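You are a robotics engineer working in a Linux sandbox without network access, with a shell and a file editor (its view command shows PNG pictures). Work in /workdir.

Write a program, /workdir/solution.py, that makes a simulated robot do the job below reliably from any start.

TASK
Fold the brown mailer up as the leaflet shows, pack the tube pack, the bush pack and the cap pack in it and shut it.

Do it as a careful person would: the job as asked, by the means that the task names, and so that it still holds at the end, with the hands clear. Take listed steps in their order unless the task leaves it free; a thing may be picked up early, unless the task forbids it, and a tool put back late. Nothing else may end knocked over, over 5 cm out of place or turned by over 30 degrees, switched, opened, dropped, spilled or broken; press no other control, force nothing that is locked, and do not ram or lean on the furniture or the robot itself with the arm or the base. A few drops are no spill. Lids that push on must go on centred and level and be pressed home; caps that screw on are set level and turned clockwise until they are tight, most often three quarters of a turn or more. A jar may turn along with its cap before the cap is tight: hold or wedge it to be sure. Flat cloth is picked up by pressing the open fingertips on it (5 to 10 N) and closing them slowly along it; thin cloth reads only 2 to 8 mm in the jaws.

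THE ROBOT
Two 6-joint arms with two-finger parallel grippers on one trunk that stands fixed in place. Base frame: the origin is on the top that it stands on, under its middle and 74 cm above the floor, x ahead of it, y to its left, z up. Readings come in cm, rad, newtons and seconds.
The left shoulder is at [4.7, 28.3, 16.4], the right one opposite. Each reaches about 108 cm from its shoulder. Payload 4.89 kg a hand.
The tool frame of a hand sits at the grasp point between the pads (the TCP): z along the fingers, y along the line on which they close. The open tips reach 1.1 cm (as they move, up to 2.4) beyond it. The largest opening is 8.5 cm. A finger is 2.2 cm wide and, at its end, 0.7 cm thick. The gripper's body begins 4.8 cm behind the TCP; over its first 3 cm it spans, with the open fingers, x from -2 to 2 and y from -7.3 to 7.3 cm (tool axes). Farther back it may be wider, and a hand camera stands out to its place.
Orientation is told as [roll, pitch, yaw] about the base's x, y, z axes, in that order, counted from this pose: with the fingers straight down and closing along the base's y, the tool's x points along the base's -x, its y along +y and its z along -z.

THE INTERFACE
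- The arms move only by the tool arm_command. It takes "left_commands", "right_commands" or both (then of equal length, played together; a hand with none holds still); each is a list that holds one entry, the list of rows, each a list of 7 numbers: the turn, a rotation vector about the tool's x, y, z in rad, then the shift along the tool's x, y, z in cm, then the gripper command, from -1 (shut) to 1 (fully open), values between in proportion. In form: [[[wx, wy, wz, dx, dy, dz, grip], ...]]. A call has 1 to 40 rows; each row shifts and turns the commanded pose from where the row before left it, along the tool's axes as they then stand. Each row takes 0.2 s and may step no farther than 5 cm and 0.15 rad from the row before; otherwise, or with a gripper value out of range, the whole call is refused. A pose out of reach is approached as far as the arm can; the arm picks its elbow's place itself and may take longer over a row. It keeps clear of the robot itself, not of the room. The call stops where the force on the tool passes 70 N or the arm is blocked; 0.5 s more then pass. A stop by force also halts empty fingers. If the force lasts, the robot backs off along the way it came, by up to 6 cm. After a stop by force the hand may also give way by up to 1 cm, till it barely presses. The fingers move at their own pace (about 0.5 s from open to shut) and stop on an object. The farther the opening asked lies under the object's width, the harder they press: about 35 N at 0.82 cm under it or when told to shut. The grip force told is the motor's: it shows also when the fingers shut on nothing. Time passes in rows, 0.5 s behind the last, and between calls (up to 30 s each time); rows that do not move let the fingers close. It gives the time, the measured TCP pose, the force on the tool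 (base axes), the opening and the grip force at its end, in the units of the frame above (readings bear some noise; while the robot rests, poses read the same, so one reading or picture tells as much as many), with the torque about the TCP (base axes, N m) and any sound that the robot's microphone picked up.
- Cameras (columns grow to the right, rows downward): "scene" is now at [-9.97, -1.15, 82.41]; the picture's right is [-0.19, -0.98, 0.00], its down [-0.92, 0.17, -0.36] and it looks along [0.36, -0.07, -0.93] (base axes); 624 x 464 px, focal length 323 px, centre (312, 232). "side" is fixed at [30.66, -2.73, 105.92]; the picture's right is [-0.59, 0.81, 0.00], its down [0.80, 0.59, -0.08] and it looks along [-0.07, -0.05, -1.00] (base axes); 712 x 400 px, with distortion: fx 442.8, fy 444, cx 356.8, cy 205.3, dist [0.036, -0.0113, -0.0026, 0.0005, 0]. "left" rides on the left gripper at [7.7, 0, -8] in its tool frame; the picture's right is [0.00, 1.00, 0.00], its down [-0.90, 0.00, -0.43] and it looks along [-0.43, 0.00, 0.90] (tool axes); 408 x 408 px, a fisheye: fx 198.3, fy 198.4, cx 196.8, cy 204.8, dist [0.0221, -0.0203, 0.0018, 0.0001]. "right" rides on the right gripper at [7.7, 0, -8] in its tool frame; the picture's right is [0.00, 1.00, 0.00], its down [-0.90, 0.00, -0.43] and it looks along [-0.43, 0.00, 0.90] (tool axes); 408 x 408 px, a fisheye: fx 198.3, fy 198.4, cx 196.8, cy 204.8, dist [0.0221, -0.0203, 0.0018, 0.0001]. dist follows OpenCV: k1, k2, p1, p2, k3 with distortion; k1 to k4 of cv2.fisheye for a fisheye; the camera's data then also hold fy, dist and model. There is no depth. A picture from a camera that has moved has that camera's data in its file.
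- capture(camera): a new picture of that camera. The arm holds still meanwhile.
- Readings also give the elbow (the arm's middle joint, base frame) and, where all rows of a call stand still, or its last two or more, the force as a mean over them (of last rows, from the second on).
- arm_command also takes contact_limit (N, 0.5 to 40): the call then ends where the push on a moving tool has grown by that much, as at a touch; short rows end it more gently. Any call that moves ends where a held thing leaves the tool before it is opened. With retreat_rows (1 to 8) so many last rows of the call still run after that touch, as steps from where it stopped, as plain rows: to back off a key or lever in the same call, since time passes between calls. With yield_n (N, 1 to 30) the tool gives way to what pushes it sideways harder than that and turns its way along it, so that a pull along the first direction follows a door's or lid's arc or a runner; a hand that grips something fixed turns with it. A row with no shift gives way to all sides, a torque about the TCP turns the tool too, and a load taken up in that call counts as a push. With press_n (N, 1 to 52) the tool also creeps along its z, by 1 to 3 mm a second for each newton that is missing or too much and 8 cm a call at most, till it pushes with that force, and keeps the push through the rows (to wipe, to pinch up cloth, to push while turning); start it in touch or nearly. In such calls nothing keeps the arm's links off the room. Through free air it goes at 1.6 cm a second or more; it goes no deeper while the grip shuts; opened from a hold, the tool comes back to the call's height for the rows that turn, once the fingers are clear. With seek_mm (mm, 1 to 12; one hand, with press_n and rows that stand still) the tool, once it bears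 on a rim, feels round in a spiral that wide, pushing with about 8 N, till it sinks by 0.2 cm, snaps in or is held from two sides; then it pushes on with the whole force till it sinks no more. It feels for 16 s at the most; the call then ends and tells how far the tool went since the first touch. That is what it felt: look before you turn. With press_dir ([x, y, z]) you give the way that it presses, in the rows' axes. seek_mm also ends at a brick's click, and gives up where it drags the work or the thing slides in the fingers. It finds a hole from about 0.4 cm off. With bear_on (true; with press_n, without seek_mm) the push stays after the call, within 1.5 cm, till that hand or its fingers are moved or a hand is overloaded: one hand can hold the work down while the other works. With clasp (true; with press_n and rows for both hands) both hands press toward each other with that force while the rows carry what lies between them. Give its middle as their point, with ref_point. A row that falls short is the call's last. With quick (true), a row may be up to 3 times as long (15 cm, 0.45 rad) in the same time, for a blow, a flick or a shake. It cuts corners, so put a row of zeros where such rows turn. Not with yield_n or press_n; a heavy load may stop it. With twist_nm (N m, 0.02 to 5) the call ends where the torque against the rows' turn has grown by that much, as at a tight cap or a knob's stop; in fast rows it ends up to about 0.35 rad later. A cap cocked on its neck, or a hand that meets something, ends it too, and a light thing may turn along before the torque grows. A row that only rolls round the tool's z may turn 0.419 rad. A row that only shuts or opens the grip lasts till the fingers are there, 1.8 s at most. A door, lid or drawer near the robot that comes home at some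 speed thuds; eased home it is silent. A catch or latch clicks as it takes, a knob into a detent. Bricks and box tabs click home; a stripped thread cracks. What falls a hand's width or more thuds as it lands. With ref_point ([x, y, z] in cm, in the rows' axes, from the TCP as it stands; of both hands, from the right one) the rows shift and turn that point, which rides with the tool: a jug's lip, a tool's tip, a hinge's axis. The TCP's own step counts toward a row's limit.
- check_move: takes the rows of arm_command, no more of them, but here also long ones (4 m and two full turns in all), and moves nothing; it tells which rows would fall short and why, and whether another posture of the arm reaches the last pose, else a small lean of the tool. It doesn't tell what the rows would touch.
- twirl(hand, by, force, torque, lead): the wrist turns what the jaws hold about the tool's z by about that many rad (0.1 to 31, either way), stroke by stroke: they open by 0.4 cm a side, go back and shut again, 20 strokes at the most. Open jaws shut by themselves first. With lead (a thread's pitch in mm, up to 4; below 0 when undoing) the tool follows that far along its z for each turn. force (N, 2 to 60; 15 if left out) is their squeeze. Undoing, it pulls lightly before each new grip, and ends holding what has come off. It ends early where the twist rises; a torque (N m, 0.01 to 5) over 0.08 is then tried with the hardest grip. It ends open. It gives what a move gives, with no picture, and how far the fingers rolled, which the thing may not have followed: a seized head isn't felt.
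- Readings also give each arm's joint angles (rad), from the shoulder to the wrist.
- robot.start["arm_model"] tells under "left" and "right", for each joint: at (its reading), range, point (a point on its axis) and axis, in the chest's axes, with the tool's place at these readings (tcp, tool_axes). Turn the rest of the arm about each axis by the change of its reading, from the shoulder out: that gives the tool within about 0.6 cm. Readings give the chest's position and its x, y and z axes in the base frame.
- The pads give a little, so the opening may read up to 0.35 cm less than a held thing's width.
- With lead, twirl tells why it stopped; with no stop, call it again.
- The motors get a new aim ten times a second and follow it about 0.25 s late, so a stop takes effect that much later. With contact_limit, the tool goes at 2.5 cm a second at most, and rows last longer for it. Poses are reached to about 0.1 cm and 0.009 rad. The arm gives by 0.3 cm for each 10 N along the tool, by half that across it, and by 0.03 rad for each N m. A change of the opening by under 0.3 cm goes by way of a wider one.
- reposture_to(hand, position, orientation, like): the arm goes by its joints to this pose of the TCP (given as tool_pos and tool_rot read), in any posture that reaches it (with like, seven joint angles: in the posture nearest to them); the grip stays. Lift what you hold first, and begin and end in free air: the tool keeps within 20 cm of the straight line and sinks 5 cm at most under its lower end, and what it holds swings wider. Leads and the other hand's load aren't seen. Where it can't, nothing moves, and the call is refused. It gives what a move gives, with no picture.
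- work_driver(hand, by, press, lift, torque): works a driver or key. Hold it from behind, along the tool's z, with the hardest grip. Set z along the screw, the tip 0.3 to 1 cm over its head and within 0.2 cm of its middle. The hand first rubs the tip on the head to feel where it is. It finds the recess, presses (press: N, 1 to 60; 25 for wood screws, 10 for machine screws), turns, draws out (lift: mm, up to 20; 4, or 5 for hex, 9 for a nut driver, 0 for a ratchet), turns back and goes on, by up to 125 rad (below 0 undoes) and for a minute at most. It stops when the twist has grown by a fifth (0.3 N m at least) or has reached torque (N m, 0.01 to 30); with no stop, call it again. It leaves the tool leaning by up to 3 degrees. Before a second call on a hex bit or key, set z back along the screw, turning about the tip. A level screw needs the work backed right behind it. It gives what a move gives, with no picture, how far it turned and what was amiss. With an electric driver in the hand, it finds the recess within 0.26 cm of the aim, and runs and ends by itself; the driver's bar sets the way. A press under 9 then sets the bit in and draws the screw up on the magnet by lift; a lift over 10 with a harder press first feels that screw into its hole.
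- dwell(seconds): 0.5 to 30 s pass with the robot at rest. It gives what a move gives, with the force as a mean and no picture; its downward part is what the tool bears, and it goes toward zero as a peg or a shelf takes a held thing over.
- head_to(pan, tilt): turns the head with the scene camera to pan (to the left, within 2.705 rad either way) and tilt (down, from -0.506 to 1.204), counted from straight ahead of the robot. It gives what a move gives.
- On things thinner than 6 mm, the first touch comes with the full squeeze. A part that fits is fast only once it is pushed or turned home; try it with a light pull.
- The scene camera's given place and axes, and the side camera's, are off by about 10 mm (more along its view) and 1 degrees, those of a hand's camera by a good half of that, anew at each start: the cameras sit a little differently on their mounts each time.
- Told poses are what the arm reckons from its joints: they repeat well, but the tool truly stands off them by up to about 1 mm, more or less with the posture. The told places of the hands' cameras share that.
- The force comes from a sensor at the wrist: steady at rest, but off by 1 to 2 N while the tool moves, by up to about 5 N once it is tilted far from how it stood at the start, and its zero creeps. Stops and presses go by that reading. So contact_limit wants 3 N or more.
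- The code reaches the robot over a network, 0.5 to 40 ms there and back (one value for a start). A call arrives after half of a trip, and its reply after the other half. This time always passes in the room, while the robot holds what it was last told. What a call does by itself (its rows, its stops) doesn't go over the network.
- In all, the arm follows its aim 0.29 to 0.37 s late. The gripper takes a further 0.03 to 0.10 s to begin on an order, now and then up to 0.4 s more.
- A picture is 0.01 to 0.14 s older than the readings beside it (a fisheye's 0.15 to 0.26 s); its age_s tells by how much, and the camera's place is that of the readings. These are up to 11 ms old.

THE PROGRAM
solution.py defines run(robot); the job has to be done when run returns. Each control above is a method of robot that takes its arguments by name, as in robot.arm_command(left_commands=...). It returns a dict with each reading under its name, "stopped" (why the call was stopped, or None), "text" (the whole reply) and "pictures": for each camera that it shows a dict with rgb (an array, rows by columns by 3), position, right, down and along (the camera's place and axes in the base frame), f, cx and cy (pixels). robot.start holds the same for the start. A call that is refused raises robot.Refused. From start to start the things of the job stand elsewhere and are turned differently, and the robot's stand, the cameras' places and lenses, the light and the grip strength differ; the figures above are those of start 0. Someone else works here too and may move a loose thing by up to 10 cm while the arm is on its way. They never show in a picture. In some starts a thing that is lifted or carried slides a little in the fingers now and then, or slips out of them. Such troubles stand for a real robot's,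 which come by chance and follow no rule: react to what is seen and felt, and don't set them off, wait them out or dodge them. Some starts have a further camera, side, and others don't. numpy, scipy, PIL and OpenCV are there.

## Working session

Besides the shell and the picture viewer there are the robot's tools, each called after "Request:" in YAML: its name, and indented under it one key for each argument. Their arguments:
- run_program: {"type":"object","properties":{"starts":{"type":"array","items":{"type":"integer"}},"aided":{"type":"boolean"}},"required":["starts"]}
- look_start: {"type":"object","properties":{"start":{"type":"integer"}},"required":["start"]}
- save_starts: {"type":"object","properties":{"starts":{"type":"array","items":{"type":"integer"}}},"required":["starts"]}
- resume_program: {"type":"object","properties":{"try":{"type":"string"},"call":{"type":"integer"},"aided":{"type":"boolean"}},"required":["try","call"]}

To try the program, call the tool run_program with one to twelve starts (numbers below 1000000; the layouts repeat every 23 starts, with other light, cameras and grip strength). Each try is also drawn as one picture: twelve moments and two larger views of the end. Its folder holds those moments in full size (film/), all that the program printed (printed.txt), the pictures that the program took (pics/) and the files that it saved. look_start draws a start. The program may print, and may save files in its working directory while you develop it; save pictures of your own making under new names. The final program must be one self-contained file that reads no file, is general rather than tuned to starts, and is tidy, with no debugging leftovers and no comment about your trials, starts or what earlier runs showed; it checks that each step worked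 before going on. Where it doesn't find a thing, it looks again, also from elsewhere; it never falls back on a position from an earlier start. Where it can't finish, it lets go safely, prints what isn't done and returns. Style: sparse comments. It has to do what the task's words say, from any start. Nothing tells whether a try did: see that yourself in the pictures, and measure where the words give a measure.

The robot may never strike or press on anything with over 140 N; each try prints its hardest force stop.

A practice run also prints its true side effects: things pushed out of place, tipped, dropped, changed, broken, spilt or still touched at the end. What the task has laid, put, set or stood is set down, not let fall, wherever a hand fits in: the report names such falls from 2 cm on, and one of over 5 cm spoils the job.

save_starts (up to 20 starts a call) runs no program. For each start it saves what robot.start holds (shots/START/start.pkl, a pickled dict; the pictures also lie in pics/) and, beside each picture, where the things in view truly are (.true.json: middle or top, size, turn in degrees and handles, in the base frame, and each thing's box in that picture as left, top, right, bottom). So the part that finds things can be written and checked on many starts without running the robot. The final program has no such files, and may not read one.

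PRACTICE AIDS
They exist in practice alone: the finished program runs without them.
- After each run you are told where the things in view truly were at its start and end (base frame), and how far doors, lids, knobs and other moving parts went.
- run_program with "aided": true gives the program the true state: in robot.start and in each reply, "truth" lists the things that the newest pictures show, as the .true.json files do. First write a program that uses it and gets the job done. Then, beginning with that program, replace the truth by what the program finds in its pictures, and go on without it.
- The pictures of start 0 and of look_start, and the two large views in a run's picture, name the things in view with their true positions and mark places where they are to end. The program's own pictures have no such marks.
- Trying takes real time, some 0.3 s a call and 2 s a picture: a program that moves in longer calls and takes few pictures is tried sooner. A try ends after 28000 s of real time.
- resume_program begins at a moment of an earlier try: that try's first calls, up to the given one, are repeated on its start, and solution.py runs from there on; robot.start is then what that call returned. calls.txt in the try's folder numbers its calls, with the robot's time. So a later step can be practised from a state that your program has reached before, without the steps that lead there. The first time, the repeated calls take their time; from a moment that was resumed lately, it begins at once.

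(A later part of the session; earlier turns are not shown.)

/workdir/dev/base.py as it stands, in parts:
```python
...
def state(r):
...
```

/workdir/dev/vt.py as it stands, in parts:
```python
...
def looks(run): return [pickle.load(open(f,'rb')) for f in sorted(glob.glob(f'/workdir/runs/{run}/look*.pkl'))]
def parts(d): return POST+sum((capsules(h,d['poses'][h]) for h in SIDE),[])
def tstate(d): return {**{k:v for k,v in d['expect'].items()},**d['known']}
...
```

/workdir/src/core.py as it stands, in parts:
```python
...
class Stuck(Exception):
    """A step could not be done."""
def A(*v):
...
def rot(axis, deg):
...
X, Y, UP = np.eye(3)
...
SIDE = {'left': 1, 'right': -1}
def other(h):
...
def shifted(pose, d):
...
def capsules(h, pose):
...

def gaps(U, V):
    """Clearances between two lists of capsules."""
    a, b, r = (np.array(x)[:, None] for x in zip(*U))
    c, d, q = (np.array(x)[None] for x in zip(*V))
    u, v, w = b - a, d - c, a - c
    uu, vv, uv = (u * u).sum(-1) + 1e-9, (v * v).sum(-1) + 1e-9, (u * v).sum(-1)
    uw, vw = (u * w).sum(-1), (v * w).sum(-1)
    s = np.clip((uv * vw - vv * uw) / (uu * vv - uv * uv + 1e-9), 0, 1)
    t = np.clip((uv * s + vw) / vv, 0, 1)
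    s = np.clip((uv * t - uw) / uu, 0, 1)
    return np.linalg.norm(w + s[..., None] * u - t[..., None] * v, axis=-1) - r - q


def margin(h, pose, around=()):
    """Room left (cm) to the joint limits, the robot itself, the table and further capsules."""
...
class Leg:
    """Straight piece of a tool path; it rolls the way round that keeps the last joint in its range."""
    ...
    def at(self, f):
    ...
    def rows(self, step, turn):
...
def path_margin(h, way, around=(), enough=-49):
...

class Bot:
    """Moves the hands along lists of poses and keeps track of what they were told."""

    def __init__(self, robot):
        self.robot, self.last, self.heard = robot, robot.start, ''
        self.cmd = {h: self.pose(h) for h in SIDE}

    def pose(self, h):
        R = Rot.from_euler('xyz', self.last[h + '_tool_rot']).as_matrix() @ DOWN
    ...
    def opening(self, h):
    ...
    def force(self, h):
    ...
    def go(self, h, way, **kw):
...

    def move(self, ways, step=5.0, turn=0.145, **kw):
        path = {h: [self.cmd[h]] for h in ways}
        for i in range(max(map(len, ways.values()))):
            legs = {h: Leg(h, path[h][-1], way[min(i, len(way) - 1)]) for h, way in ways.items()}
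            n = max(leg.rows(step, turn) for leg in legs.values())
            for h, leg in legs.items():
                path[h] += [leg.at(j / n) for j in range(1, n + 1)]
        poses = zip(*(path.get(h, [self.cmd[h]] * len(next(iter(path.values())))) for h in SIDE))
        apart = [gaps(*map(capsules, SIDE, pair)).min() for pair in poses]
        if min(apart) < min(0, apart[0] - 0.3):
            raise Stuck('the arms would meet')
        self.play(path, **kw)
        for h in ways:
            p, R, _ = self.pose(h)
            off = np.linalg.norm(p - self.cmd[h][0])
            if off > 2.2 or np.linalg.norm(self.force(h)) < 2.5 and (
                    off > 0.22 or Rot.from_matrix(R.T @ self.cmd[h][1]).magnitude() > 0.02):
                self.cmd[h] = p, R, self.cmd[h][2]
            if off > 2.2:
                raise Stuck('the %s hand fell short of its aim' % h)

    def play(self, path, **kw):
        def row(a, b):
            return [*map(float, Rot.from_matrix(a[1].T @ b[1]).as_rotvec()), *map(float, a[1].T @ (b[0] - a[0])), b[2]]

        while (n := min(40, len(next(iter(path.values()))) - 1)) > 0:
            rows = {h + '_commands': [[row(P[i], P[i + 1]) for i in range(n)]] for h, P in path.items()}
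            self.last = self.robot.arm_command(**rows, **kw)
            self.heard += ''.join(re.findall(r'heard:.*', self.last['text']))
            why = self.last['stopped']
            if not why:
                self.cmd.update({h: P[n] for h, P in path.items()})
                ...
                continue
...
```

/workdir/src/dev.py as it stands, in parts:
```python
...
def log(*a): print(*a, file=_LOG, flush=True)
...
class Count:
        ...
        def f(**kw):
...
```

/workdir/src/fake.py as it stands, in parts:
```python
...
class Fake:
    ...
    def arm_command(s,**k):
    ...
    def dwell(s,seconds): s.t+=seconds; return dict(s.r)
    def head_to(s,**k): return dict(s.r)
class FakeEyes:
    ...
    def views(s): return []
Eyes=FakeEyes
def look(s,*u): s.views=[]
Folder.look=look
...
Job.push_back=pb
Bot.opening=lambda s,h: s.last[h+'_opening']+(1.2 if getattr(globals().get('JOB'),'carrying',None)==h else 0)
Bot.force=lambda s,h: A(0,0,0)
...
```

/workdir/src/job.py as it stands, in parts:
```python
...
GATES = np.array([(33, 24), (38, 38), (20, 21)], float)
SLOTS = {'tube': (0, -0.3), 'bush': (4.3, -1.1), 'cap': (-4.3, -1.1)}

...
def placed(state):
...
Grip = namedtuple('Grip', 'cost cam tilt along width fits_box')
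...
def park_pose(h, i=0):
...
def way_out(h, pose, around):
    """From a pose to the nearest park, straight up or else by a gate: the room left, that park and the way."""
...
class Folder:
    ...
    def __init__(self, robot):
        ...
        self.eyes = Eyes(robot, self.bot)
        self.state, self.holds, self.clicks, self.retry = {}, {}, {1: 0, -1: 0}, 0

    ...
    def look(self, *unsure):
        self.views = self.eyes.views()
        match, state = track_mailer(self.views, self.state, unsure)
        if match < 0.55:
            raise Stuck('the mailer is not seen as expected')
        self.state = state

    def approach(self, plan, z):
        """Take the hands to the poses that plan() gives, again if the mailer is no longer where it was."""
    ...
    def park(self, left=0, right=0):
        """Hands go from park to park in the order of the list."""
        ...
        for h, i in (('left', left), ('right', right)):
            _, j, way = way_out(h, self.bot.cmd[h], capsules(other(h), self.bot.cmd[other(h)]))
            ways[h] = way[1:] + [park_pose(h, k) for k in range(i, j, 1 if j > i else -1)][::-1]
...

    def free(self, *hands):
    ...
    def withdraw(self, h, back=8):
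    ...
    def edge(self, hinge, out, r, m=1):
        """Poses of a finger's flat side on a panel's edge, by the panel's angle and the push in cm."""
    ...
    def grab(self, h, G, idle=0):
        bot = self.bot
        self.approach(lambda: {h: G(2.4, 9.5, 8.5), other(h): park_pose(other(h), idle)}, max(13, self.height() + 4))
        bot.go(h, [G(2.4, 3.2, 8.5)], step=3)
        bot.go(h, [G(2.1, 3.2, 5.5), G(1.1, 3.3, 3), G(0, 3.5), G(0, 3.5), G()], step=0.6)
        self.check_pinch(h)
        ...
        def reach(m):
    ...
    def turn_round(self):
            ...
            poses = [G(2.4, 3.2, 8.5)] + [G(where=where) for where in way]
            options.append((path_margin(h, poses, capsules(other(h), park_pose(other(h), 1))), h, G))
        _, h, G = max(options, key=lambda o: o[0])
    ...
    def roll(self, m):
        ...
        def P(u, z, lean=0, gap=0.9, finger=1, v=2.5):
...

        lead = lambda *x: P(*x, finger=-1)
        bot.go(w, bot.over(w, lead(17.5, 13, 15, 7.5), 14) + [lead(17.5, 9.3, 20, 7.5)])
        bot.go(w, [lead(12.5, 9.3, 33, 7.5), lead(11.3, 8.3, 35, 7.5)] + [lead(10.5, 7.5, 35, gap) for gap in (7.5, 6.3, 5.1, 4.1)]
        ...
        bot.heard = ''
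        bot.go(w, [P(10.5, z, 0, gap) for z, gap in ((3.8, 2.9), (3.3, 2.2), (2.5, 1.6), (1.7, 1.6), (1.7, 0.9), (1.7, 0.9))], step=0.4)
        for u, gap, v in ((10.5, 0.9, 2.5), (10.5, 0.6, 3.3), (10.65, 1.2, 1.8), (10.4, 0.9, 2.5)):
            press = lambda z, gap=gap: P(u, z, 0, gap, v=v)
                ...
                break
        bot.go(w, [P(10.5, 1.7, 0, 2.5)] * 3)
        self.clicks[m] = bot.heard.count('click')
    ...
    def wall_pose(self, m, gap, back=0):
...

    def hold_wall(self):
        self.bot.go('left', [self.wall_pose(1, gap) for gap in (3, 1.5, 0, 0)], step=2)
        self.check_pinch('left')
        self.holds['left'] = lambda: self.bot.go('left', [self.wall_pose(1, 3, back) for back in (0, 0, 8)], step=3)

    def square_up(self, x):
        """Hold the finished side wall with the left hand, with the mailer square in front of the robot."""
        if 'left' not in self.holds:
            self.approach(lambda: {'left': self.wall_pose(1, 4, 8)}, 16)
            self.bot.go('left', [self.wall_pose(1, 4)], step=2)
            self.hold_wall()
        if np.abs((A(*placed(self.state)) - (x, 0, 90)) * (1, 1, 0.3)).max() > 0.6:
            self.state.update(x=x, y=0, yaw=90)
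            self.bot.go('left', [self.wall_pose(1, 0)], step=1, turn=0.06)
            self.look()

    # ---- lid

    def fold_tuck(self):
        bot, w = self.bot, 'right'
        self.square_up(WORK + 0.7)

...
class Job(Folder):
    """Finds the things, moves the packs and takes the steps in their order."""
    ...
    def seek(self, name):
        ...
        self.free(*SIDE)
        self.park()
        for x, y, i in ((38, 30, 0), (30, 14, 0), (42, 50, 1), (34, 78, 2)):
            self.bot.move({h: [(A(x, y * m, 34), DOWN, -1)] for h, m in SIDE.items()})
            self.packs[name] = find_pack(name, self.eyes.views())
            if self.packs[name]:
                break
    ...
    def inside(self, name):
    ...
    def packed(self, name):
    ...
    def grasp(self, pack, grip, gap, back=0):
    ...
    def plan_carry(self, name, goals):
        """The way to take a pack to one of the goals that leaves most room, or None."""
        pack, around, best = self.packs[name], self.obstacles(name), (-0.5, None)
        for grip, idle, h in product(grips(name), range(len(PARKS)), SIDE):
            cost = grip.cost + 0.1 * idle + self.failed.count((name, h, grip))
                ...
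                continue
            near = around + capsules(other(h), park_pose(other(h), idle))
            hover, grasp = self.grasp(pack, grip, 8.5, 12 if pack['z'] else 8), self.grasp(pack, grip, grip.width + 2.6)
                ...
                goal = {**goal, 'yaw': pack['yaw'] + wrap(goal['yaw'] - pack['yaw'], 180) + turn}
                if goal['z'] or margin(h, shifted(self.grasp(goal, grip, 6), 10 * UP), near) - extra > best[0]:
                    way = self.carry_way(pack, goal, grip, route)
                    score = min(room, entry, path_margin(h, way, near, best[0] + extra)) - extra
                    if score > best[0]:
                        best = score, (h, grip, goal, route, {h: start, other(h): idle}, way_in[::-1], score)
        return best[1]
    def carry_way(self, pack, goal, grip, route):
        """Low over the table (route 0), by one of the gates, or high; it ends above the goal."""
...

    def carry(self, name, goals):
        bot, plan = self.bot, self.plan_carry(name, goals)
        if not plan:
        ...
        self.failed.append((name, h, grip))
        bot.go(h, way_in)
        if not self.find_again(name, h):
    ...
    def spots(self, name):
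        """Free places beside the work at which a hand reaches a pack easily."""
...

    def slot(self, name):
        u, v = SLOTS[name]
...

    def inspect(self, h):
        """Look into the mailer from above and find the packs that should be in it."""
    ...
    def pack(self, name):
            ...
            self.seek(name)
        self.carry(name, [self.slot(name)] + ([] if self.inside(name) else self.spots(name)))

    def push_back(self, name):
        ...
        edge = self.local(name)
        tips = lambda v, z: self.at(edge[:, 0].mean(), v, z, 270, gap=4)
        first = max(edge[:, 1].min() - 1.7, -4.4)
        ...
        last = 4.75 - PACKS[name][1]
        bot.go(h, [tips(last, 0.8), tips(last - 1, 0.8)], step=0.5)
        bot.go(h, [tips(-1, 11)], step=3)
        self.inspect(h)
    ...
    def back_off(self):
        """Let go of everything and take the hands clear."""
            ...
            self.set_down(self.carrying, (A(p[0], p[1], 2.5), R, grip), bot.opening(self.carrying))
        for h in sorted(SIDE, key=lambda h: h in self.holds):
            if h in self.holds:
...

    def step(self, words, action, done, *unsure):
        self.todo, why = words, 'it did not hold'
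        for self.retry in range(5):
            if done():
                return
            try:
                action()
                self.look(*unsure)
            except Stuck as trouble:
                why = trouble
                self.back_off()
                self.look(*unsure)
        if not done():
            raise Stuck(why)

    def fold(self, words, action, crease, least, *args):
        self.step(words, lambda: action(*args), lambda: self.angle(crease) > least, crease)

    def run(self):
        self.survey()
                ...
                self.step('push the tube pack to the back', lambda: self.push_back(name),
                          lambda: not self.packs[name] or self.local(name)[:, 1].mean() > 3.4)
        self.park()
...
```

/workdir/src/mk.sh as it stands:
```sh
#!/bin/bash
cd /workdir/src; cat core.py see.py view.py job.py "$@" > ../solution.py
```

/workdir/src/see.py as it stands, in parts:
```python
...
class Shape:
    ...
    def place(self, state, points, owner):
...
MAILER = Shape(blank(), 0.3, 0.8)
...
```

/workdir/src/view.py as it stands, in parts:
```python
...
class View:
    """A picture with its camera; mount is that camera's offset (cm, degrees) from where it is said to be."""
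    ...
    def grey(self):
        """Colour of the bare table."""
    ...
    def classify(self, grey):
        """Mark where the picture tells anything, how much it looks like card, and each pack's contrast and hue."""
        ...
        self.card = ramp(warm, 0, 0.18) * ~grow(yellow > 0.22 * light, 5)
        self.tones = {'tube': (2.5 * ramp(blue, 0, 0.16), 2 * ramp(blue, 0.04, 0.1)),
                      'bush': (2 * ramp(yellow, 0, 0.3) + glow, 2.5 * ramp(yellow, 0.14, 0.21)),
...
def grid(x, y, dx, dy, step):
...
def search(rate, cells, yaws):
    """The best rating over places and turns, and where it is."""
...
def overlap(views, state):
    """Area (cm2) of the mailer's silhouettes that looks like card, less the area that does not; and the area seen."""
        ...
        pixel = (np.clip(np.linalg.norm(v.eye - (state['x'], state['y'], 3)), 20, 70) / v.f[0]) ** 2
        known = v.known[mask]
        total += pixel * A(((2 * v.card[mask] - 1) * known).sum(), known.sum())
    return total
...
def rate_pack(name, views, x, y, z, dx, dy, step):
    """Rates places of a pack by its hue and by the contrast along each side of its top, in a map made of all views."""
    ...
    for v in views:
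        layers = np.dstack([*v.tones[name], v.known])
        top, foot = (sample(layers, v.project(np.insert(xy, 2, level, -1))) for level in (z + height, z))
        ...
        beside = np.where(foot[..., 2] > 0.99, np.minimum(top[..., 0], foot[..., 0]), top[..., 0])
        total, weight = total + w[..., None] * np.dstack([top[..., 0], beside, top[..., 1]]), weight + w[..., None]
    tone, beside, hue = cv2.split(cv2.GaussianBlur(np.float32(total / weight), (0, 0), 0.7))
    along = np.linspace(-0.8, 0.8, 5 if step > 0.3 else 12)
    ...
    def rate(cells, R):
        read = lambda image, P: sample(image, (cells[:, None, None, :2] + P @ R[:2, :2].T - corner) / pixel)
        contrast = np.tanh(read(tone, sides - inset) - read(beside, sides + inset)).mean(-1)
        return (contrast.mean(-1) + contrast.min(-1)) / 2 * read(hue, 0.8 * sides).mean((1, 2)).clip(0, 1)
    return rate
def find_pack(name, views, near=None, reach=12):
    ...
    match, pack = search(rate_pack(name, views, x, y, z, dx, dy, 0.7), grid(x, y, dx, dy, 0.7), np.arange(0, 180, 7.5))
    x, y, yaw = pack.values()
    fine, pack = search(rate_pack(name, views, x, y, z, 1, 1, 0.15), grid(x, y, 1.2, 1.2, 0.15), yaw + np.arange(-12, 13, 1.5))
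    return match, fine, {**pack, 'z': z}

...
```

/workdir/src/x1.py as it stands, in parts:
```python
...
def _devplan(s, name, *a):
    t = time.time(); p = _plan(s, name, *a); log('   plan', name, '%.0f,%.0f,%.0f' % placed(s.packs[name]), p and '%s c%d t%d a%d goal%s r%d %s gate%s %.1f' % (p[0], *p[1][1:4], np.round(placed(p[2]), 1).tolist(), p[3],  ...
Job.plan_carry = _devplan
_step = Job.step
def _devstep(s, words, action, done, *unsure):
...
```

View /workdir/pics/m.png

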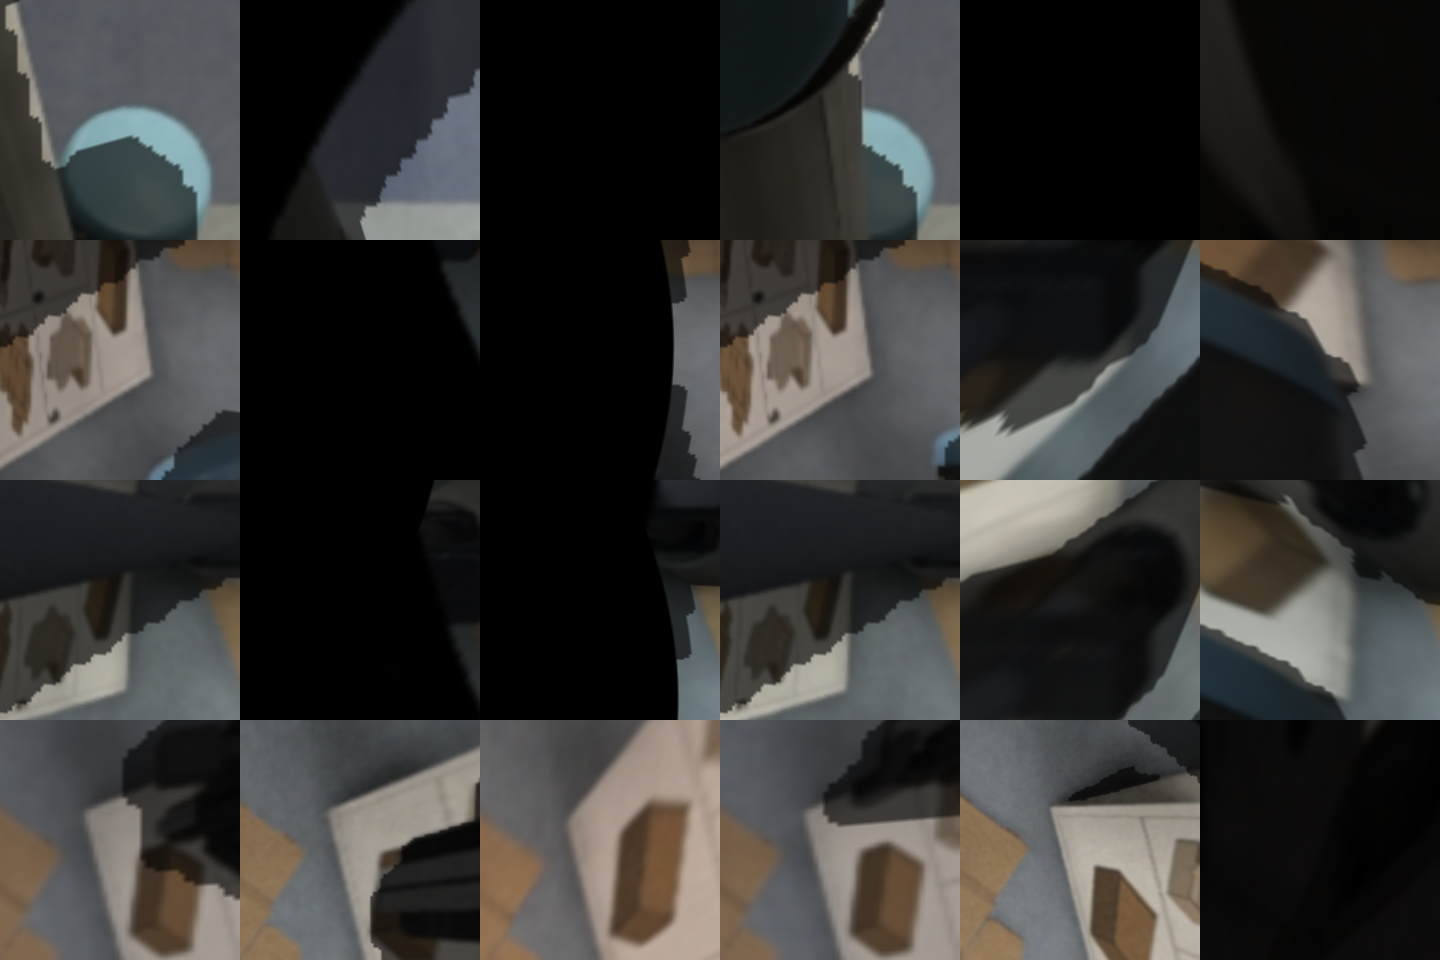

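```bash
cd /workdir; python3 - <<'EOF'
s=open('src/view.py').read()
s=s.replace("layers = np.dstack([*v.tones[name], v.known])","layers = np.dstack([*v.tones[name], v.clear])")
s=s.replace("np.dstack([top[..., 0], beside, top[..., 1]]), weight","np.dstack([top[..., 0], beside, top[..., 1:]]), weight")
s=s.replace("tone, beside, hue = cv2","tone, beside, hue, seen = cv2")
s=s.replace("contrast = np.tanh(read(tone, sides - inset) - read(beside, sides + inset)).mean(-1)","contrast = np.tanh(read(tone, sides - inset) - read(beside, sides + inset))\n        contrast = (contrast * (0.3 + 0.7 * read(seen, sides + inset))).mean(-1)")
open('src/view.py','w').write(s)
EOF
(python3 dev/p1.py survey > /tmp/s.txt 2>&1 &) ; python3 dev/p1.py near; while pgrep -f "p1.py survey" >/dev/null; do sleep 3; done; cat /tmp/s.txt
```

```text
4 54l tube m0.00 f0.01 [7.1 6.5] 0.0 at [26.8 -0.1  1.2]
4 54r bush m0.00 f-0.00 [-6.3 -7.7] 77.0 at [32.   4.1  1.2]
4 54r cap m0.00 f0.01 [-4.1 -7.7] -82.5 at [31.8 -4.2  1.2]
9 4r bush m0.50 f0.63 [ 0.1 -0.1] 0.0 at [  9.9 -20.8   0.9]
137 3r bush m0.94 f0.96 [ 0.5 -0.2] 0.0 at [31.6 43.6  0.9]
time 0.08839297294616699
tube 49 m [0.   0.73 0.77] f [0.01 0.84 0.9 ] e [0.11 0.28 9.59] a [0.5 1.5 1.5]
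bush 37 m [0.   0.79 0.87] f [0.   0.87 0.95] e [0.14 0.36 9.95] a [ 0.5  1.5 77. ]
cap 29 m [0.   0.86 0.91] f [0.01 0.95 0.97] e [0.21 0.28 8.72] a [ 0.5  1.5 82.5]
tube [(0.2, '4', 33, 29, -60), (0.19, '123', 3, 36, -33), (0.18, '134', 3, 36, -20), (0.18, '118', 3, 36, -39), (0.17, '117', 3, 41, -39), (0.16, '129', 2, 23, -45)]
bush [(0.01, '9', 4, 7, -14), (0.01, '4', 49, 28, -3), (0.01, '137', 3, 34, 37), (0.01, '133', 3, 23, -25), (0.01, '126', 5, 35, 46), (0.01, '126', 4, 27, 47)]
cap [(0.51, '117', 6, -2, 37), (0.45, '126', 7, 36, -30), (0.4, '121', 5, 38, 22), (0.39, '9', 7, 4, -23), (0.38, '123', 6, 9, 27), (0.35, '9', 8, 38, -36)]
time 2.5570003986358643
tube 16 m [0.76 0.78 0.84] f [0.63 0.72 0.86] e [0.21 0.32 0.57] a [0.5 1.2 1.5]
bush 16 m [0.61 0.78 0.85] f [0.74 0.8  0.87] e [0.16 0.22 0.34] a [0.5 1.5 2. ]
cap 16 m [0.86 0.9  0.94] f [0.89 0.9  0.93] e [0.15 0.2  0.29] a [0.5 1.5 1.5]
tube [(0.41, '4', 1, 17, 59), (0.4, '4', 0, 16, 59), (0.36, '4', -1, 18, 59), (0.32, '133', -1, 16, 57), (0.31, '0', -1, 14, 62), (0.22, '0', 1, 15, 57)]
bush [(0.01, '9', -1, 16, -25), (0.01, '122', -1, 26, 24), (0.01, '118', -1, 13, 23), (0.0, '9', 1, 17, -23), (0.0, '9', 0, 17, -21), (0.0, '4', 1, 17, 30)]
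cap [(0.66, '137', 1, -9, -19), (0.66, '137', -1, -9, -19), (0.64, '9', 1, 44, 24), (0.63, '129', 1, -10, -7), (0.63, '129', -1, -10, -7), (0.6, '9', 0, 44, 25)]
```

```bash
cd /workdir; python3 - <<'EOF'
s=open('src/view.py').read()
s=s.replace("""    x, y, yaw = pack.values()
    fine, pack = search(rate_pack(name, views, x, y, z, 1, 1, 0.15), grid(x, y, 1.2, 1.2, 0.15), yaw + np.arange(-12, 13, 1.5))
    return match, fine, {**pack, 'z': z}""","""    if match < (0.73 if name == 'cap' else 0.48):
        return None
    x, y, yaw = pack.values()
    _, pack = search(rate_pack(name, views, x, y, z, 1, 1, 0.15), grid(x, y, 1.2, 1.2, 0.15), yaw + np.arange(-12, 13, 1.5))
    return {**pack, 'z': z}""")
s=s.replace("        self.tones = {","        self.goods = grow(np.maximum(blue, yellow) > 0.22 * light, 15 if self.fisheye else 5)\n        self.tones = {")
s=s.replace("        known = v.known[mask]\n","        known = v.known[mask] * ~v.goods[mask]\n")
open('src/view.py','w').write(s)
EOF
cat > /tmp/c.py <<'EOF'
exec(open('/workdir/dev/vt.py').read())
for run in ('046_start4','046_start0'):
    L=looks(run); out=''
    for k,d in enumerate(L):
        if k<2: continue
        V=[View(c,d['pics'][c],d['mounts'][c],parts(d)) for c in ('scene','left','right')]
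        for v in V:
            g=v.grey(); f=d['greys'][v.name]; v.classify(f if g is None else f*np.clip(g.sum()/f.sum(),0.75,1.3))
        good,seen=overlap(V,tstate(d)); out+=' %d:%.2f'%(k,good/(seen+20))
    print(run,out)
EOF
python3 /tmp/c.py; sed -n '/== crease an inner wall try 0/,$p' runs/046_start4/log.txt | cut -c1-140 | head -190
```

```text
046_start4  2:0.87 3:0.85 4:0.87 5:0.90 6:0.90 7:0.89 8:0.92 9:0.92 10:0.92 11:0.92 12:0.89 13:0.90 14:0.90 15:0.87 16:0.89 17:0.89 18:0.92 19:0.89 20:0.87 21:0.84 22:0.84 23:0.87 24:0.85 25:0.91 26:0.92 27:0.91 28:0.91 29:0.92 30:0.92 31:0.93 32:0.93 33:0.88 34:0.89 35:0.89 36:0.89 37:0.89 38:0.84 39:0.89 40:0.89 41:0.90 42:0.87 43:0.77 44:0.87 45:0.87 46:0.81 47:0.80 48:0.79 49:0.83 50:0.78 51:0.83 52:0.77 53:0.49 54:0.93 55:0.87
046_start0  2:0.90 3:0.88 4:0.88 5:0.90 6:0.87 7:0.87 8:0.89 9:0.89 10:0.85 11:0.90 12:0.87 13:0.89 14:0.89 15:0.89 16:0.90 17:0.86 18:0.88 19:0.93 20:0.95 21:0.95 22:0.96 23:0.82 24:0.90 25:0.89 26:0.91 27:0.90 28:0.84 29:0.90 30:0.89 31:0.82 32:0.81 33:0.80 34:0.82 35:0.81 36:0.82 37:0.82 38:0.80 39:0.82 40:0.81 41:0.81 42:0.83
== crease an inner wall try 0 #134 t=221
#135 crease_inner+3 l   
#136 lift+2 l   
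#137 lift+3 l e-0.1,-0.0,0.2 F-5,1,10   
#138 lift+6 l   
   STOP stopped in row 9 (left hand): the force on the tool passed its limit at 70 N (the readings
   STUCK a hand was blocked
#139 lift+7 l   
#140 withdraw+3 l @30.4,0.0,90   
#141 free+3 r   
#142 park+6 l r   
#146 look 18 q0.92 err -0.21,-0.06,-0.2  ?I+=2 
== crease an inner wall try 1 #146 t=240
#147 pin_flap+6 r l   
#151 look 19 q0.90 err -0.30,-0.07,-0.1   
#152 pin_flap+7 r e0.0,0.0,1.1 F-10,-5,36 op7.14 @30.8,0.0,92   
#156 look 20 q0.90 err -0.29,-0.05,-0.1   
#157 crease_inner+3 l   
#158 lift+2 l   
#159 lift+3 l e-0.0,-0.1,0.3 F-2,0,7   
#160 lift+6 l   
#161 lift+7 l e-0.0,0.5,0.1 F-0,22,5   
#162 lift+14 l O+=4 T+=12 I+=84   
#163 crease_inner+10 l O+=1 T+=9 I+=144   
#164 crease_inner+11 l T+=1 I+=74   
#168 look 21 q0.90 err -0.36,-0.07,0.1  ?I+=78 
== raise a side wall try 0 #168 t=271
#169 crease_outer+4 l I+=85   
#170 crease_outer+5 l e0.0,0.4,0.1 F-1,17,5 I+=94   
#171 crease_outer+6 l F-0,11,3 FE+=90 BE+=90 O+=90 I+=74   
#172 crease_outer+7 l BE+=76 O+=43   
#176 look 22 q0.88 err -0.16,-0.02,-0.5  ?O+=43 
== roll a side wall over the ears try 0 #176 t=284
#177 free+3 r FE+=86 FE-=82   
#178 hold_lid+11 r FR=86   
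#182 look 23 q0.87 err -0.13,-0.03,-0.3   
#183 hold_lid+14 r op0.27 @31.0,-0.3,92 BA=85 LI=4 TU=4 BE+=79 O+=38   
#187 look 24 q0.88 err -0.28,-0.00,0.1   
#188 roll+10 l   
#189 roll+11 l @30.7,-0.4,92 FE+=90 BE+=90 O+=90 T+=6 I+=124   
#192 roll+14 l e0.1,-0.1,0.4 F-0,-0,8 T+=55   
#194 roll+17 l e0.1,-0.1,0.9 F-2,0,27 op1.06 BA=87 T+=69 I+=109   
#195 roll+19 l e0.2,-0.1,1.4 F-7,2,45 op1.06   
#197 roll+20 l @30.3,-0.2,92 T+=59 I+=120   
#198 roll+17 l e0.1,-0.0,1.0 F-4,0,38 op0.91 @29.7,-0.4,92 BA=90 TU=0 T+=71 I+=109   
#199 roll+19 l e0.1,-0.0,1.1 F-4,1,42 op0.95 T+=80 I+=100  heard: click, click 
#200 roll+20 l e-0.2,0.2,-0.4 F1,5,-2 op0.95 @29.4,-0.1,92   
#201 roll+23 l   
#202 hold_wall+1 l op0.95   
#203 leave+2 r @29.7,-0.3,92   
#207 look 25 q0.94 err -0.33,-0.11,0.4 I+ 90/101  
== crease an inner wall try 0 #207 t=339
#208 square_up+8 l op0.95 @28.5,0.0,90   
#212 look 26 q0.94 err -0.26,-0.04,0.4 I+ 90/101  
#213 crease_inner+3 r   
#214 lift+2 r   
#215 lift+3 r e0.2,0.2,0.2 F-3,-1,10   
#216 lift+6 r e0.1,0.2,-0.2   
#217 lift+7 r e0.0,-0.3,0.1 F-0,-8,1 @28.5,0.3,90   
#218 lift+13 r e0.0,-0.4,0.1 F-0,-11,1   
#219 lift+14 r O-=5 T-=11 I-=84   
#220 crease_inner+10 r O-=2 I-=142   
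#221 crease_inner+11 r @28.5,0.0,90 T-=1 I-=73   
#225 look 27 q0.94 err -0.28,-0.01,0.5 I+ 90/101 ?I-=74 
== raise a side wall try 0 #225 t=363
#226 square_up+8 l op0.95   
#230 look 28 q0.94 err -0.28,-0.02,0.6 I+ 90/101  
#231 crease_outer+4 r I-=83   
#232 crease_outer+5 r F-0,-5,1 I-=93   
#233 crease_outer+6 r F-0,-4,0 FE-=90 BE-=90 O-=90 I-=73   
#234 crease_outer+7 r BA=86   
#238 look 29 q0.94 err -0.22,-0.04,0.2 I+ 90/102 ?O-=44 
== roll a side wall over the ears try 0 #238 t=378
#239 square_up+8 l op0.91   
#243 look 30 q0.94 err -0.21,-0.03,0.2 I+ 90/102  
#244 roll+10 r O-=42   
#245 roll+11 r O-=88 T-=6 I-=124   
#247 roll+14 r F3,1,6 T-=58   
#249 roll+17 r e0.2,0.0,0.7 F-1,-2,26 T-=82 I-=98  heard: click, click 
#250 roll+19 r e0.3,0.1,1.2 F-3,-4,44 T-=92 I-=88   
#251 roll+20 r F2,-1,-4 op1.06   
#252 roll+23 r   
#253 roll+33 r   
#257 look 31 q0.96 err -0.34,-0.07,0.6 I+ 90/102  
== pack the tube pack try 0 #257 t=409
#258 square_up+8 l op0.91   
#262 look 32 q0.96 err -0.35,-0.06,0.6 I+ 90/102  
   plan tube 23,-56,152 right c0 t15 a0 goal[28.4, -0.1, 270.6] r0 [3, 0] gate[25.0, -57.0] 0.9 1.7s
#263 free+3 l T+=77   
#264 park+6 l e-0.4,-0.0,-0.1 r e0.0,-0.1,-0.5   
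#265 carry+8 r   
#269 look 33 q0.87 err -0.26,-0.10,0.2 I+ 90/102  
   find tube 33 23.3,-55.8,152 err 0.12,-0.14,-0.3 z0.9
#270 carry+14 r   
#271 carry+15 r   
#272 carry+16 r op3.38   
#273 carry+21 r op3.38   
#274 carry+21 r op3.38   
#275 carry+21 r op3.38   
#276 set_down+2 r op3.38   
   STOP stopped in row 15 (right hand): the force on the tool changed by as much as was asked; the
#277 set_down+3 r op3.38   
#278 set_down+6 r LI=-1   
#279 set_down+7 r   
#280 inspect+3 r   
#284 look 34 q0.77 err -0.19,-0.15,-0.4 I+ 90/102  
   find tube 34 28.3,-0.4,88 err -0.07,-0.28,-2.7 z1.2
#288 look 35 q0.77 err -0.17,-0.15,-0.4 I+ 90/102  
== push the tube pack to the back try 0 #288 t=457
#289 push_back+7 r   
#290 push_back+8 r   
#291 push_back+10 r @27.9,0.3,91   
#292 push_back+11 r   
#293 inspect+3 r   
#297 look 36 q0.78 err -0.27,-0.17,0.2 I+ 90/102  
   find tube 36 24.6,0.6,90 err 0.33,0.63,-1.0 z1.2
#301 look 37 q0.78 err -0.27,-0.17,0.2 I+ 90/102  
== push the tube pack to the back try 1 #301 t=475
#302 push_back+7 r   
   STOP stopped in row 7 (right hand): the arm was blocked (forearm on something outside); the com
#303 push_back+8 r   
   STOP stopped in row 8 (right hand): the arm was blocked (forearm on something outside); the com
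   STUCK a hand was blocked
#304 push_back+10 r   
#305 withdraw+3 r TU=8   
#306 park+6 l r   
#310 look 38 q0.72 err -0.12,-0.11,0.4 I+ 90/102  
== push the tube pack to the back try 2 #310 t=494
#311 push_back+7 l   
#312 push_back+8 l   
#313 push_back+10 l @27.6,0.2,90   
#314 push_back+11 l   
#315 inspect+3 l   
#319 look 39 q0.78 err -0.05,-0.03,-0.1   
   find tube 39 23.4,-0.8,90 err -0.17,-0.93,0.2 z1.2
#323 look 40 q0.78 err -0.03,-0.05,-0.2   
== pack the bush pack try 0 #323 t=514
#324 square_up+3 l   
#328 look 41 q0.79 err -0.01,-0.04,-0.2 I+ 90/102  
#329 square_up+4 l   
#330 hold_wall+1 l op0.95 I+=104   
#331 square_up+8 l op0.91 @29.6,0.0,90   
#335 look 42 q0.75 err -0.14,-0.04,-0.1 I+ 90/104  
   plan bush 23,32,-5 right c0 t0 a0 goal[30.6, 4.3, -90.1] r0 [0, 1] gate[33.0, 24.0] 1.4 0.1s
#336 free+3 l   
#337 park+6 l r   
#338 carry+8 r   
#342 look 43 q0.79 err -0.20,0.01,0.3 I+ 90/104  
   find bush 43 23.1,31.6,-5 err -0.28,-0.06,-0.0 z0.9
#343 carry+14 r   
#344 carry+15 r   
#345 carry+16 r op4.22   
#346 carry+21 r op4.22   
#347 carry+21 r op4.22   
#348 carry+21 r op4.22   
#349 set_down+2 r op4.22   
   STOP stopped in row 15 (right hand): the force on the tool changed by as much as was asked; the
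#350 set_down+3 r op4.22 LI=-5   
#351 set_down+6 r LI=-1 T-=88 I-=91   
#352 set_down+7 r TU=12   
#353 inspect+3 r   
#357 look 44 q0.67 err -0.19,-0.09,0.4 TU 0/12 I+ 90/104  
   find bush 44 30.4,4.4,90 err -0.15,0.39,-0.7 z1.2
#361 look 45 q0.67 err -0.19,-0.10,0.4 TU 0/12 FE+ 80/90 I+ 90/104  
== pack the cap pack try 0 #361 t=569
   plan cap 32,35,90 left c0 t15 a0 goal[30.4, -4.3, 90.4] r0 [0, 0] gate[32.0, 32.0] 1.4 0.2s
#362 park+6 l r   
#363 carry+8 l   
#367 look 46 q0.66 err -0.16,-0.05,0.6 FE+ 80/90 I+ 90/104  
   find cap 46 31.6,34.7,90 err -0.24,-0.06,0.0 z0.9
#368 carry+14 l   
#369 carry+15 l   
#370 carry+16 l op4.10   
#371 carry+21 l op4.10   
#372 carry+21 l op4.10   
#373 carry+21 l op4.10   
#374 set_down+2 l op4.10   
   STOP stopped in row 15 (left hand): the force on the tool changed by as much as was asked; the 
#375 set_down+3 l op4.10   
#376 set_down+6 l   
#377 set_down+7 l   
#378 inspect+3 l   
#382 look 47 q0.60 err -0.18,0.03,0.3 TU 0/12  
   find bush 47 30.2,3.9,91 err -0.40,-0.12,-0.2 z1.2
   find cap 47 30.0,-4.4,90 err -0.27,-0.14,-0.3 z1.2
#386 look 48 q0.60 err -0.18,0.03,0.3 TU 0/12 FE- 80/90  
#387 park+6 l r   
== fold the tuck flap try 0 #387 t=613
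#388 square_up+3 l   
#392 look 49 q0.64 err -0.16,0.02,0.3 TU 0/12 I+ 90/104  
```

```bash
cd /workdir; python3 - <<'EOF'
def rep(s,a,b,n=1):
    assert s.count(a)>=1,a
    return s.replace(a,b)
s=open('src/core.py').read()
s=rep(s,'''def gaps(U, V):''','''def keep_off(h, pose):
    """An arm's capsules, grown by the room that the robot keeps between its arms."""
    return [(a, b, r + 2.7) for a, b, r in capsules(h, pose)]


def gaps(U, V):''')
a=s.index("    def move(self, ways"); b=s.index("        poses = zip(")
s=s[:a]+'''    def trace(self, ways, step, turn):
        path = {h: [self.cmd[h]] for h in ways}
        for i in range(max(map(len, ways.values()))):
            legs = {h: Leg(h, path[h][-1], way[min(i, len(way) - 1)]) for h, way in ways.items()}
            n = max(leg.rows(step, turn) for leg in legs.values())
            for h, leg in legs.items():
                path[h] += [leg.at(j / n) for j in range(1, n + 1)]
        return path

    def reaches(self, h, way):
        return 'fall short' not in self.robot.check_move(**commands(self.trace({h: way}, 15, 0.7)))['text']

    def move(self, ways, step=5.0, turn=0.145, **kw):
        path = self.trace(ways, step, turn)
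'''+s[b:]
s=rep(s,'''            off = np.linalg.norm(p - self.cmd[h][0])
            if off > 2.2 or np.linalg.norm(self.force(h)) < 2.5 and (
                    off > 0.22 or Rot.from_matrix(R.T @ self.cmd[h][1]).magnitude() > 0.02):
''','''            off, load = np.linalg.norm(p - self.cmd[h][0]), max(0, np.linalg.norm(self.force(h)) - 2.5)
            if off > min(2.2, 0.22 + load / 8) or not load and Rot.from_matrix(R.T @ self.cmd[h][1]).magnitude() > 0.02:
''')
s=rep(s,'''        def row(a, b):
            return [*map(float, Rot.from_matrix(a[1].T @ b[1]).as_rotvec()), *map(float, a[1].T @ (b[0] - a[0])), b[2]]

''','')
s=rep(s,'''            rows = {h + '_commands': [[row(P[i], P[i + 1]) for i in range(n)]] for h, P in path.items()}
            self.last = self.robot.arm_command(**rows, **kw)
''','''            self.last = self.robot.arm_command(**commands(path), **kw)
''')
s=rep(s,'''class Bot:''','''def commands(path):
    """The first 40 rows along each hand's poses."""
    def row(a, b):
        return [*map(float, Rot.from_matrix(a[1].T @ b[1]).as_rotvec()), *map(float, a[1].T @ (b[0] - a[0])), b[2]]

    return {h + '_commands': [list(map(row, P, P[1:41]))] for h, P in path.items()}


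class Bot:''')
open('src/core.py','w').write(s)

s=open('src/job.py').read()
s=rep(s,"way_out(h, self.bot.cmd[h], capsules(other(h), self.bot.cmd[other(h)]))","way_out(h, self.bot.cmd[h], keep_off(other(h), self.bot.cmd[other(h)]))")
s=rep(s,"path_margin(h, poses, capsules(other(h), park_pose(other(h), 1)))","path_margin(h, poses, keep_off(other(h), park_pose(other(h), 1)))")
s=rep(s,"near = around + capsules(other(h)","near = around + keep_off(other(h)")
# roll
a=s.index("        for u, gap, v in ((10.5, 0.9, 2.5)"); b=s.index("        bot.go(w, [P(10.5, 1.7, 0, 2.5)] * 3)")
s=s[:a]+'''        for u, gap, v in ((10.5, 0.7, 2.5), (10.5, 0.5, 3.3), (10.65, 1.2, 1.8), (10.4, 0.7, 2.5)):
            if bot.heard.count('click') < 2:
                seat(u, gap, v)
        if 'click' in bot.heard:
            seat(10.5, 1.3, 2.5)
'''+s[b:]
s=rep(s,"(1.7, 1.6), (1.7, 0.9), (1.7, 0.9))]","(1.7, 1.6), (1.7, 0.7))]")
s=rep(s,'''        lead = lambda *x: P(*x, finger=-1)
''','''        def seat(u, gap, v):
            press = lambda z: P(u, z, 0, gap, v=v)
            bot.go(w, [press(1.7)] * 2 + [press(0.3)] * 2 + [press(0)] * 2 + [press(-0.3)] * 2, step=0.2)
            depth = -0.3 - np.clip((46 - bot.force(w)[2]) / 30, 0, 1.2)
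            bot.go(w, [press(depth)] * 3, step=0.1)
            bot.go(w, [press(1.7)], step=1)

        lead = lambda *x: P(*x, finger=-1)
''')
a=s.index("    def hold_wall(self):"); b=s.index("    # ---- lid")
s=s[:a]+'''    def hold_wall(self):
        self.bot.go('left', [self.wall_pose(1, gap) for gap in (3, 1.5, 0.5, 0.5)], step=2)
        self.holds['left'] = lambda: self.withdraw('left')
        if self.bot.opening('left') < 0.65:
            raise Stuck('the jaws do not hold the side wall')

    def square_up(self, x):
        """Hold the finished side wall with the left hand, with the mailer square in front of the robot."""
        if 'left' not in self.holds:
            self.park()
            self.approach(lambda: {'left': self.wall_pose(1, 4, 8)}, 16)
            self.bot.go('left', [self.wall_pose(1, 4)], step=2)
            self.hold_wall()
        now = A(*placed(self.state))
        if np.abs((now - (x, 0, 90)) * (1, 1, 0.3)).max() > 0.6:
            (p, R, grip), Q = self.bot.cmd['left'], rot(UP, 90 - now[2])
            self.bot.go('left', [(A(x, 0, 0) + Q @ (p - now * (1, 1, 0)), Q @ R, grip)], step=1, turn=0.06)
            self.state.update(x=x, y=0, yaw=90)
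            self.look()

'''+s[b:]
s=rep(s,'''        self.park()
        if not self.packs[name]:
            raise Stuck('the %s pack is not seen' % name)
''','''        self.park()
        if not self.packs[name]:
            raise Stuck('the %s pack is not seen' % name)
        self.packs[name]['z'] = 0.3 * self.inside(name)
''')
a=s.index("        bot, plan = self.bot, self.plan_carry"); b=s.index("        bot.go(h, way_in)")
s=s[:a]+'''        bot = self.bot
        self.free(*SIDE)
        h, grip, goal, route, way_in = self.checked_plan(name, goals)
'''+s[b:]
s=rep(s,'''    def carry(self, name, goals):''','''    def checked_plan(self, name, goals):
        """Park the hands for the best plan that the robot itself finds within reach."""
        pack = self.packs[name]
        for _ in range(5):
            plan = self.plan_carry(name, goals)
            if not plan:
                break
            h, grip, goal, route, way_in, parks = plan
            self.park(**parks)
            self.failed.append((name, h, grip))
            way = self.carry_way(pack, goal, grip, route)
            if self.bot.reaches(h, [*way_in, self.grasp(pack, grip, 7), *way[::2], self.grasp(goal, grip, 5)]):
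                return plan[:-1]
        raise Stuck('the %s pack is out of reach' % name)

    def carry(self, name, goals):''')
s=rep(s,"(h, grip, goal, route, {h: start, other(h): idle}, way_in[::-1], score)","(h, grip, goal, route, way_in[::-1], {h: start, other(h): idle})")
s=rep(s,'''                if goal['z'] or margin(h, shifted(self.grasp(goal, grip, 6), 10 * UP), near) - extra > best[0]:
                    way = self.carry_way(pack, goal, grip, route)
                    score = min(room, entry, path_margin(h, way, near, best[0] + extra)) - extra
''','''                end = self.grasp(goal, grip, 6)
                end = gaps(capsules(h, end)[:8], lid).min() + 0.5 if goal['z'] else margin(h, shifted(end, 10 * UP), near)
                if end - extra > best[0]:
                    way = self.carry_way(pack, goal, grip, route)
                    score = min(room, entry, end, path_margin(h, way, near, best[0] + extra)) - extra
''')
s=rep(s,'''(-0.5, None)
''','''(-0.7, None)
        lid = [(p, p, 0) for p in MAILER.place(self.state, MAILER.rim, MAILER.owner) if p[2] > 12]
''')
s=rep(s,'''        tips = lambda v, z: self.at(edge[:, 0].mean(), v, z, 270, gap=4)''','''        tips = lambda v, z, pitch=0: self.at(edge[:, 0].mean(), v, z, 270, pitch=pitch, gap=4)''')
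s=rep(s,"[tips(last, 0.8), tips(last - 1, 0.8)]","[tips(last, 0.9, 16), tips(last - 1, 0.9, 14)]")
s=rep(s,"[tips(-1, 11)]","[tips(-2, 11, 8)]")
s=rep(s,"mean() > 3.4)","mean() > 3)")
s=rep(s,"key=lambda h: h in self.holds)","key=lambda h: (h in self.holds, -bot.cmd[h][0][2]))")
a=s.index("    def step(self"); b=s.index("    def fold(self")
s=s[:a]+'''    def step(self, words, action, done, *unsure):
        """Do something until a look shows that it is done."""
        self.todo, why = words, None
        for self.retry in range(6):
            try:
                if why:
                    self.back_off()
                    self.look(*unsure)
                why = None
                if not done():
                    action()
                    self.look(*unsure)
                if done():
                    return
            except Stuck as trouble:
                why = trouble
        raise Stuck(why or 'it did not hold')

'''+s[b:]
s=rep(s,'''        self.views = self.eyes.views()
        match, state''','''        if self.looked is self.bot.last and not unsure:
            return
        self.views = self.eyes.views()
        match, state''')
s=rep(s,'''        self.state = state

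''','''        self.state, self.looked = state, self.bot.last

''')
s=rep(s,"self.state, self.holds, self.clicks, self.retry = {}, {}, {1: 0, -1: 0}, 0","self.state, self.holds, self.clicks, self.retry, self.looked = {}, {}, {1: 0, -1: 0}, 0, None")
a=s.index("    def slot(self"); b=s.index("    def inspect(")
s=s[:a]+'''    def slots(self, name):
        """The places on the mailer's floor that are farthest from the packs in it."""
        u, v = SLOTS[name]
        places = [self.at(m * u, v, 0, 0)[0] for m in (1, -1)]
        places = [dict(x=x, y=y, z=0.3, yaw=self.state['yaw']) for x, y, _ in places]
        others = [A(*placed(self.packs[n])[:2]) for n in ('bush', 'cap') if n != name and self.inside(n)]
        return [max(places, key=lambda p: np.linalg.norm(placed(p)[:2] - others[0]))] if others else places[:1 + (u > 0)]

'''+s[b:]
s=rep(s,"SLOTS = {'tube': (0, -0.3), 'bush': (4.3, -1.1), 'cap': (-4.3, -1.1)}","SLOTS = {'tube': (0, -0.3), 'bush': (4.3, -1.1), 'cap': (4.3, -1.1)}")
s=rep(s,'''        self.carry(name, [self.slot(name)] + ([] if self.inside(name) else self.spots(name)))''','''        if not self.packed(name):
            self.carry(name, self.slots(name) + ([] if self.inside(name) else self.spots(name)))''')
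open('src/job.py','w').write(s)

s=open('src/x1.py').read()
s=rep(s,"""p and '%s c%d t%d a%d goal%s r%d %s gate%s %.1f' % (p[0], *p[1][1:4], np.round(placed(p[2]), 1).tolist(), p[3], list(p[4].values()), np.round(p[5][1][0][:2]).tolist(), p[6])""","""p and '%s c%d t%d a%d goal%s r%d %s gate%s' % (p[0], *p[1][1:4], np.round(placed(p[2]), 1).tolist(), p[3], list(p[5].values()), np.round(p[4][1][0][:2]).tolist())""")
s=rep(s,"_step = Job.step","""_reaches = Bot.reaches
def _devreach(s, h, way):
    ok = _reaches(s, h, way)
    if not ok: log('   CHECK', s.robot.reply['text'][:150])
    return ok
Bot.reaches = _devreach
_step = Job.step""")
open('src/x1.py','w').write(s)
s=open('src/fake.py').read()
s=rep(s,"    def head_to(s,**k)","    def check_move(s,**k):\n        r=np.array(list(k.values())[0][0]); assert len(r)<=40 and np.linalg.norm(r[:,3:6],axis=1).sum()<390 and np.linalg.norm(r[:,:3],axis=1).sum()<12.3\n        return dict(text='ok')\n    def head_to(s,**k)")
s=rep(s,"def look(s,*u): s.views=[]","def look(s,*u): s.views=[]")
s=rep(s,"if getattr(globals().get('JOB'),'carrying',None)==h else 0)","if getattr(globals().get('JOB'),'carrying',None)==h else 0.4*(abs(s.last[h+'_opening']-0.5)<0.01))")
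open('src/fake.py','w').write(s)
EOF
cat > /tmp/a.py <<'EOF'
exec(open('/workdir/dev/vt.py').read())
exec(open('/workdir/src/job.py').read())
class J(Job):
    def __init__(s): s.state=dict(x=28.5,y=0,yaw=90,back=87,lid=0,tuck=0)
j=J()
lid = [(p, p, 0) for p in MAILER.place(j.state, MAILER.rim, MAILER.owner) if p[2] > 12]
for h in SIDE:
  for u,v in ((0,-0.3),(4.3,-1.1),(-4.3,-1.1)):
    print(h,u,[(yaw,t,round(float(gaps(capsules(h,j.grasp(dict(x=28.5-v,y=u,yaw=yaw,z=0.3),Grip(0,0,t,0,4.2,1),6))[:8],lid).min()),1)) for yaw in (90,270) for t in (-15,0,15)])
  print([(v,p,round(float(gaps(capsules(h,j.at(0,v,0.9,270,pitch=p,gap=4))[:8],lid).min()),1)) for v,p in ((-3.7,0),(-1,8),(1.35,0),(1.35,16))])
EOF
python3 /tmp/a.py; cd src; ./mk.sh dev.py x1.py; python3 fake.py 0,4 | cut -c1-170
```

```text
left 0 [(90, -15, 0.2), (90, 0, -0.9), (90, 15, 0.6), (270, -15, 0.6), (270, 0, -0.9), (270, 15, 0.2)]
left 4.3 [(90, -15, 3.4), (90, 0, 0.4), (90, 15, 0.6), (270, -15, 0.6), (270, 0, 0.4), (270, 15, 3.4)]
left -4.3 [(90, -15, -2.1), (90, 0, -0.8), (90, 15, 1.0), (270, -15, 1.0), (270, 0, -0.8), (270, 15, -2.1)]
[(-3.7, 0, 0.4), (-1, 8, 1.6), (1.35, 0, -0.7), (1.35, 16, 2.7)]
right 0 [(90, -15, 0.6), (90, 0, -0.9), (90, 15, 0.2), (270, -15, 0.2), (270, 0, -0.9), (270, 15, 0.6)]
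right 4.3 [(90, -15, 1.0), (90, 0, -0.8), (90, 15, -2.1), (270, -15, -2.1), (270, 0, -0.8), (270, 15, 1.0)]
right -4.3 [(90, -15, 0.6), (90, 0, 0.4), (90, 15, 3.4), (270, -15, 3.4), (270, 0, 0.4), (270, 15, 0.6)]
[(-3.7, 0, 0.4), (-1, 8, 1.6), (1.35, 0, -0.7), (1.35, 16, 2.7)]
start 0
   plan tube 18,-35,138 left c180 t-15 a-4 goal[31.8, -33.0, 270.0] r0 [0, 1] gate[33.0, -24.0] 0.7s
   plan tube 32,-33,270 right c0 t15 a-4 goal[29.8, -0.0, 90.0] r0 [0, 0] gate[32.0, -26.0] 0.8s
   plan bush 12,20,90 left c0 t15 a0 goal[30.6, 4.3, 270.0] r2 [0, 0] gate[12.0, 18.0] 0.2s
   plan cap 3,26,66 right c180 t0 a0 goal[30.6, -4.3, -90.0] r0 [0, 4] gate[33.0, 24.0] 0.5s
DONE t=512
real 5
time 512
start 4
   plan cap 28,23,167 left c0 t0 a0 goal[31.8, 39.0, 90.0] r0 [0, 0] gate[28.0, 23.0] 0.0s
   plan tube 23,-56,-28 right c180 t15 a4 goal[29.8, -0.0, -90.0] r0 [3, 0] gate[29.0, -59.0] 0.3s
   plan bush 23,32,175 left c180 t-15 a0 goal[30.6, 4.3, 90.0] r0 [0, 0] gate[26.0, 31.0] 0.6s
   plan cap 32,39,90 left c0 t15 a0 goal[30.6, -4.3, 90.0] r0 [0, 0] gate[32.0, 36.0] 0.5s
DONE t=475
real 4
time 475
```

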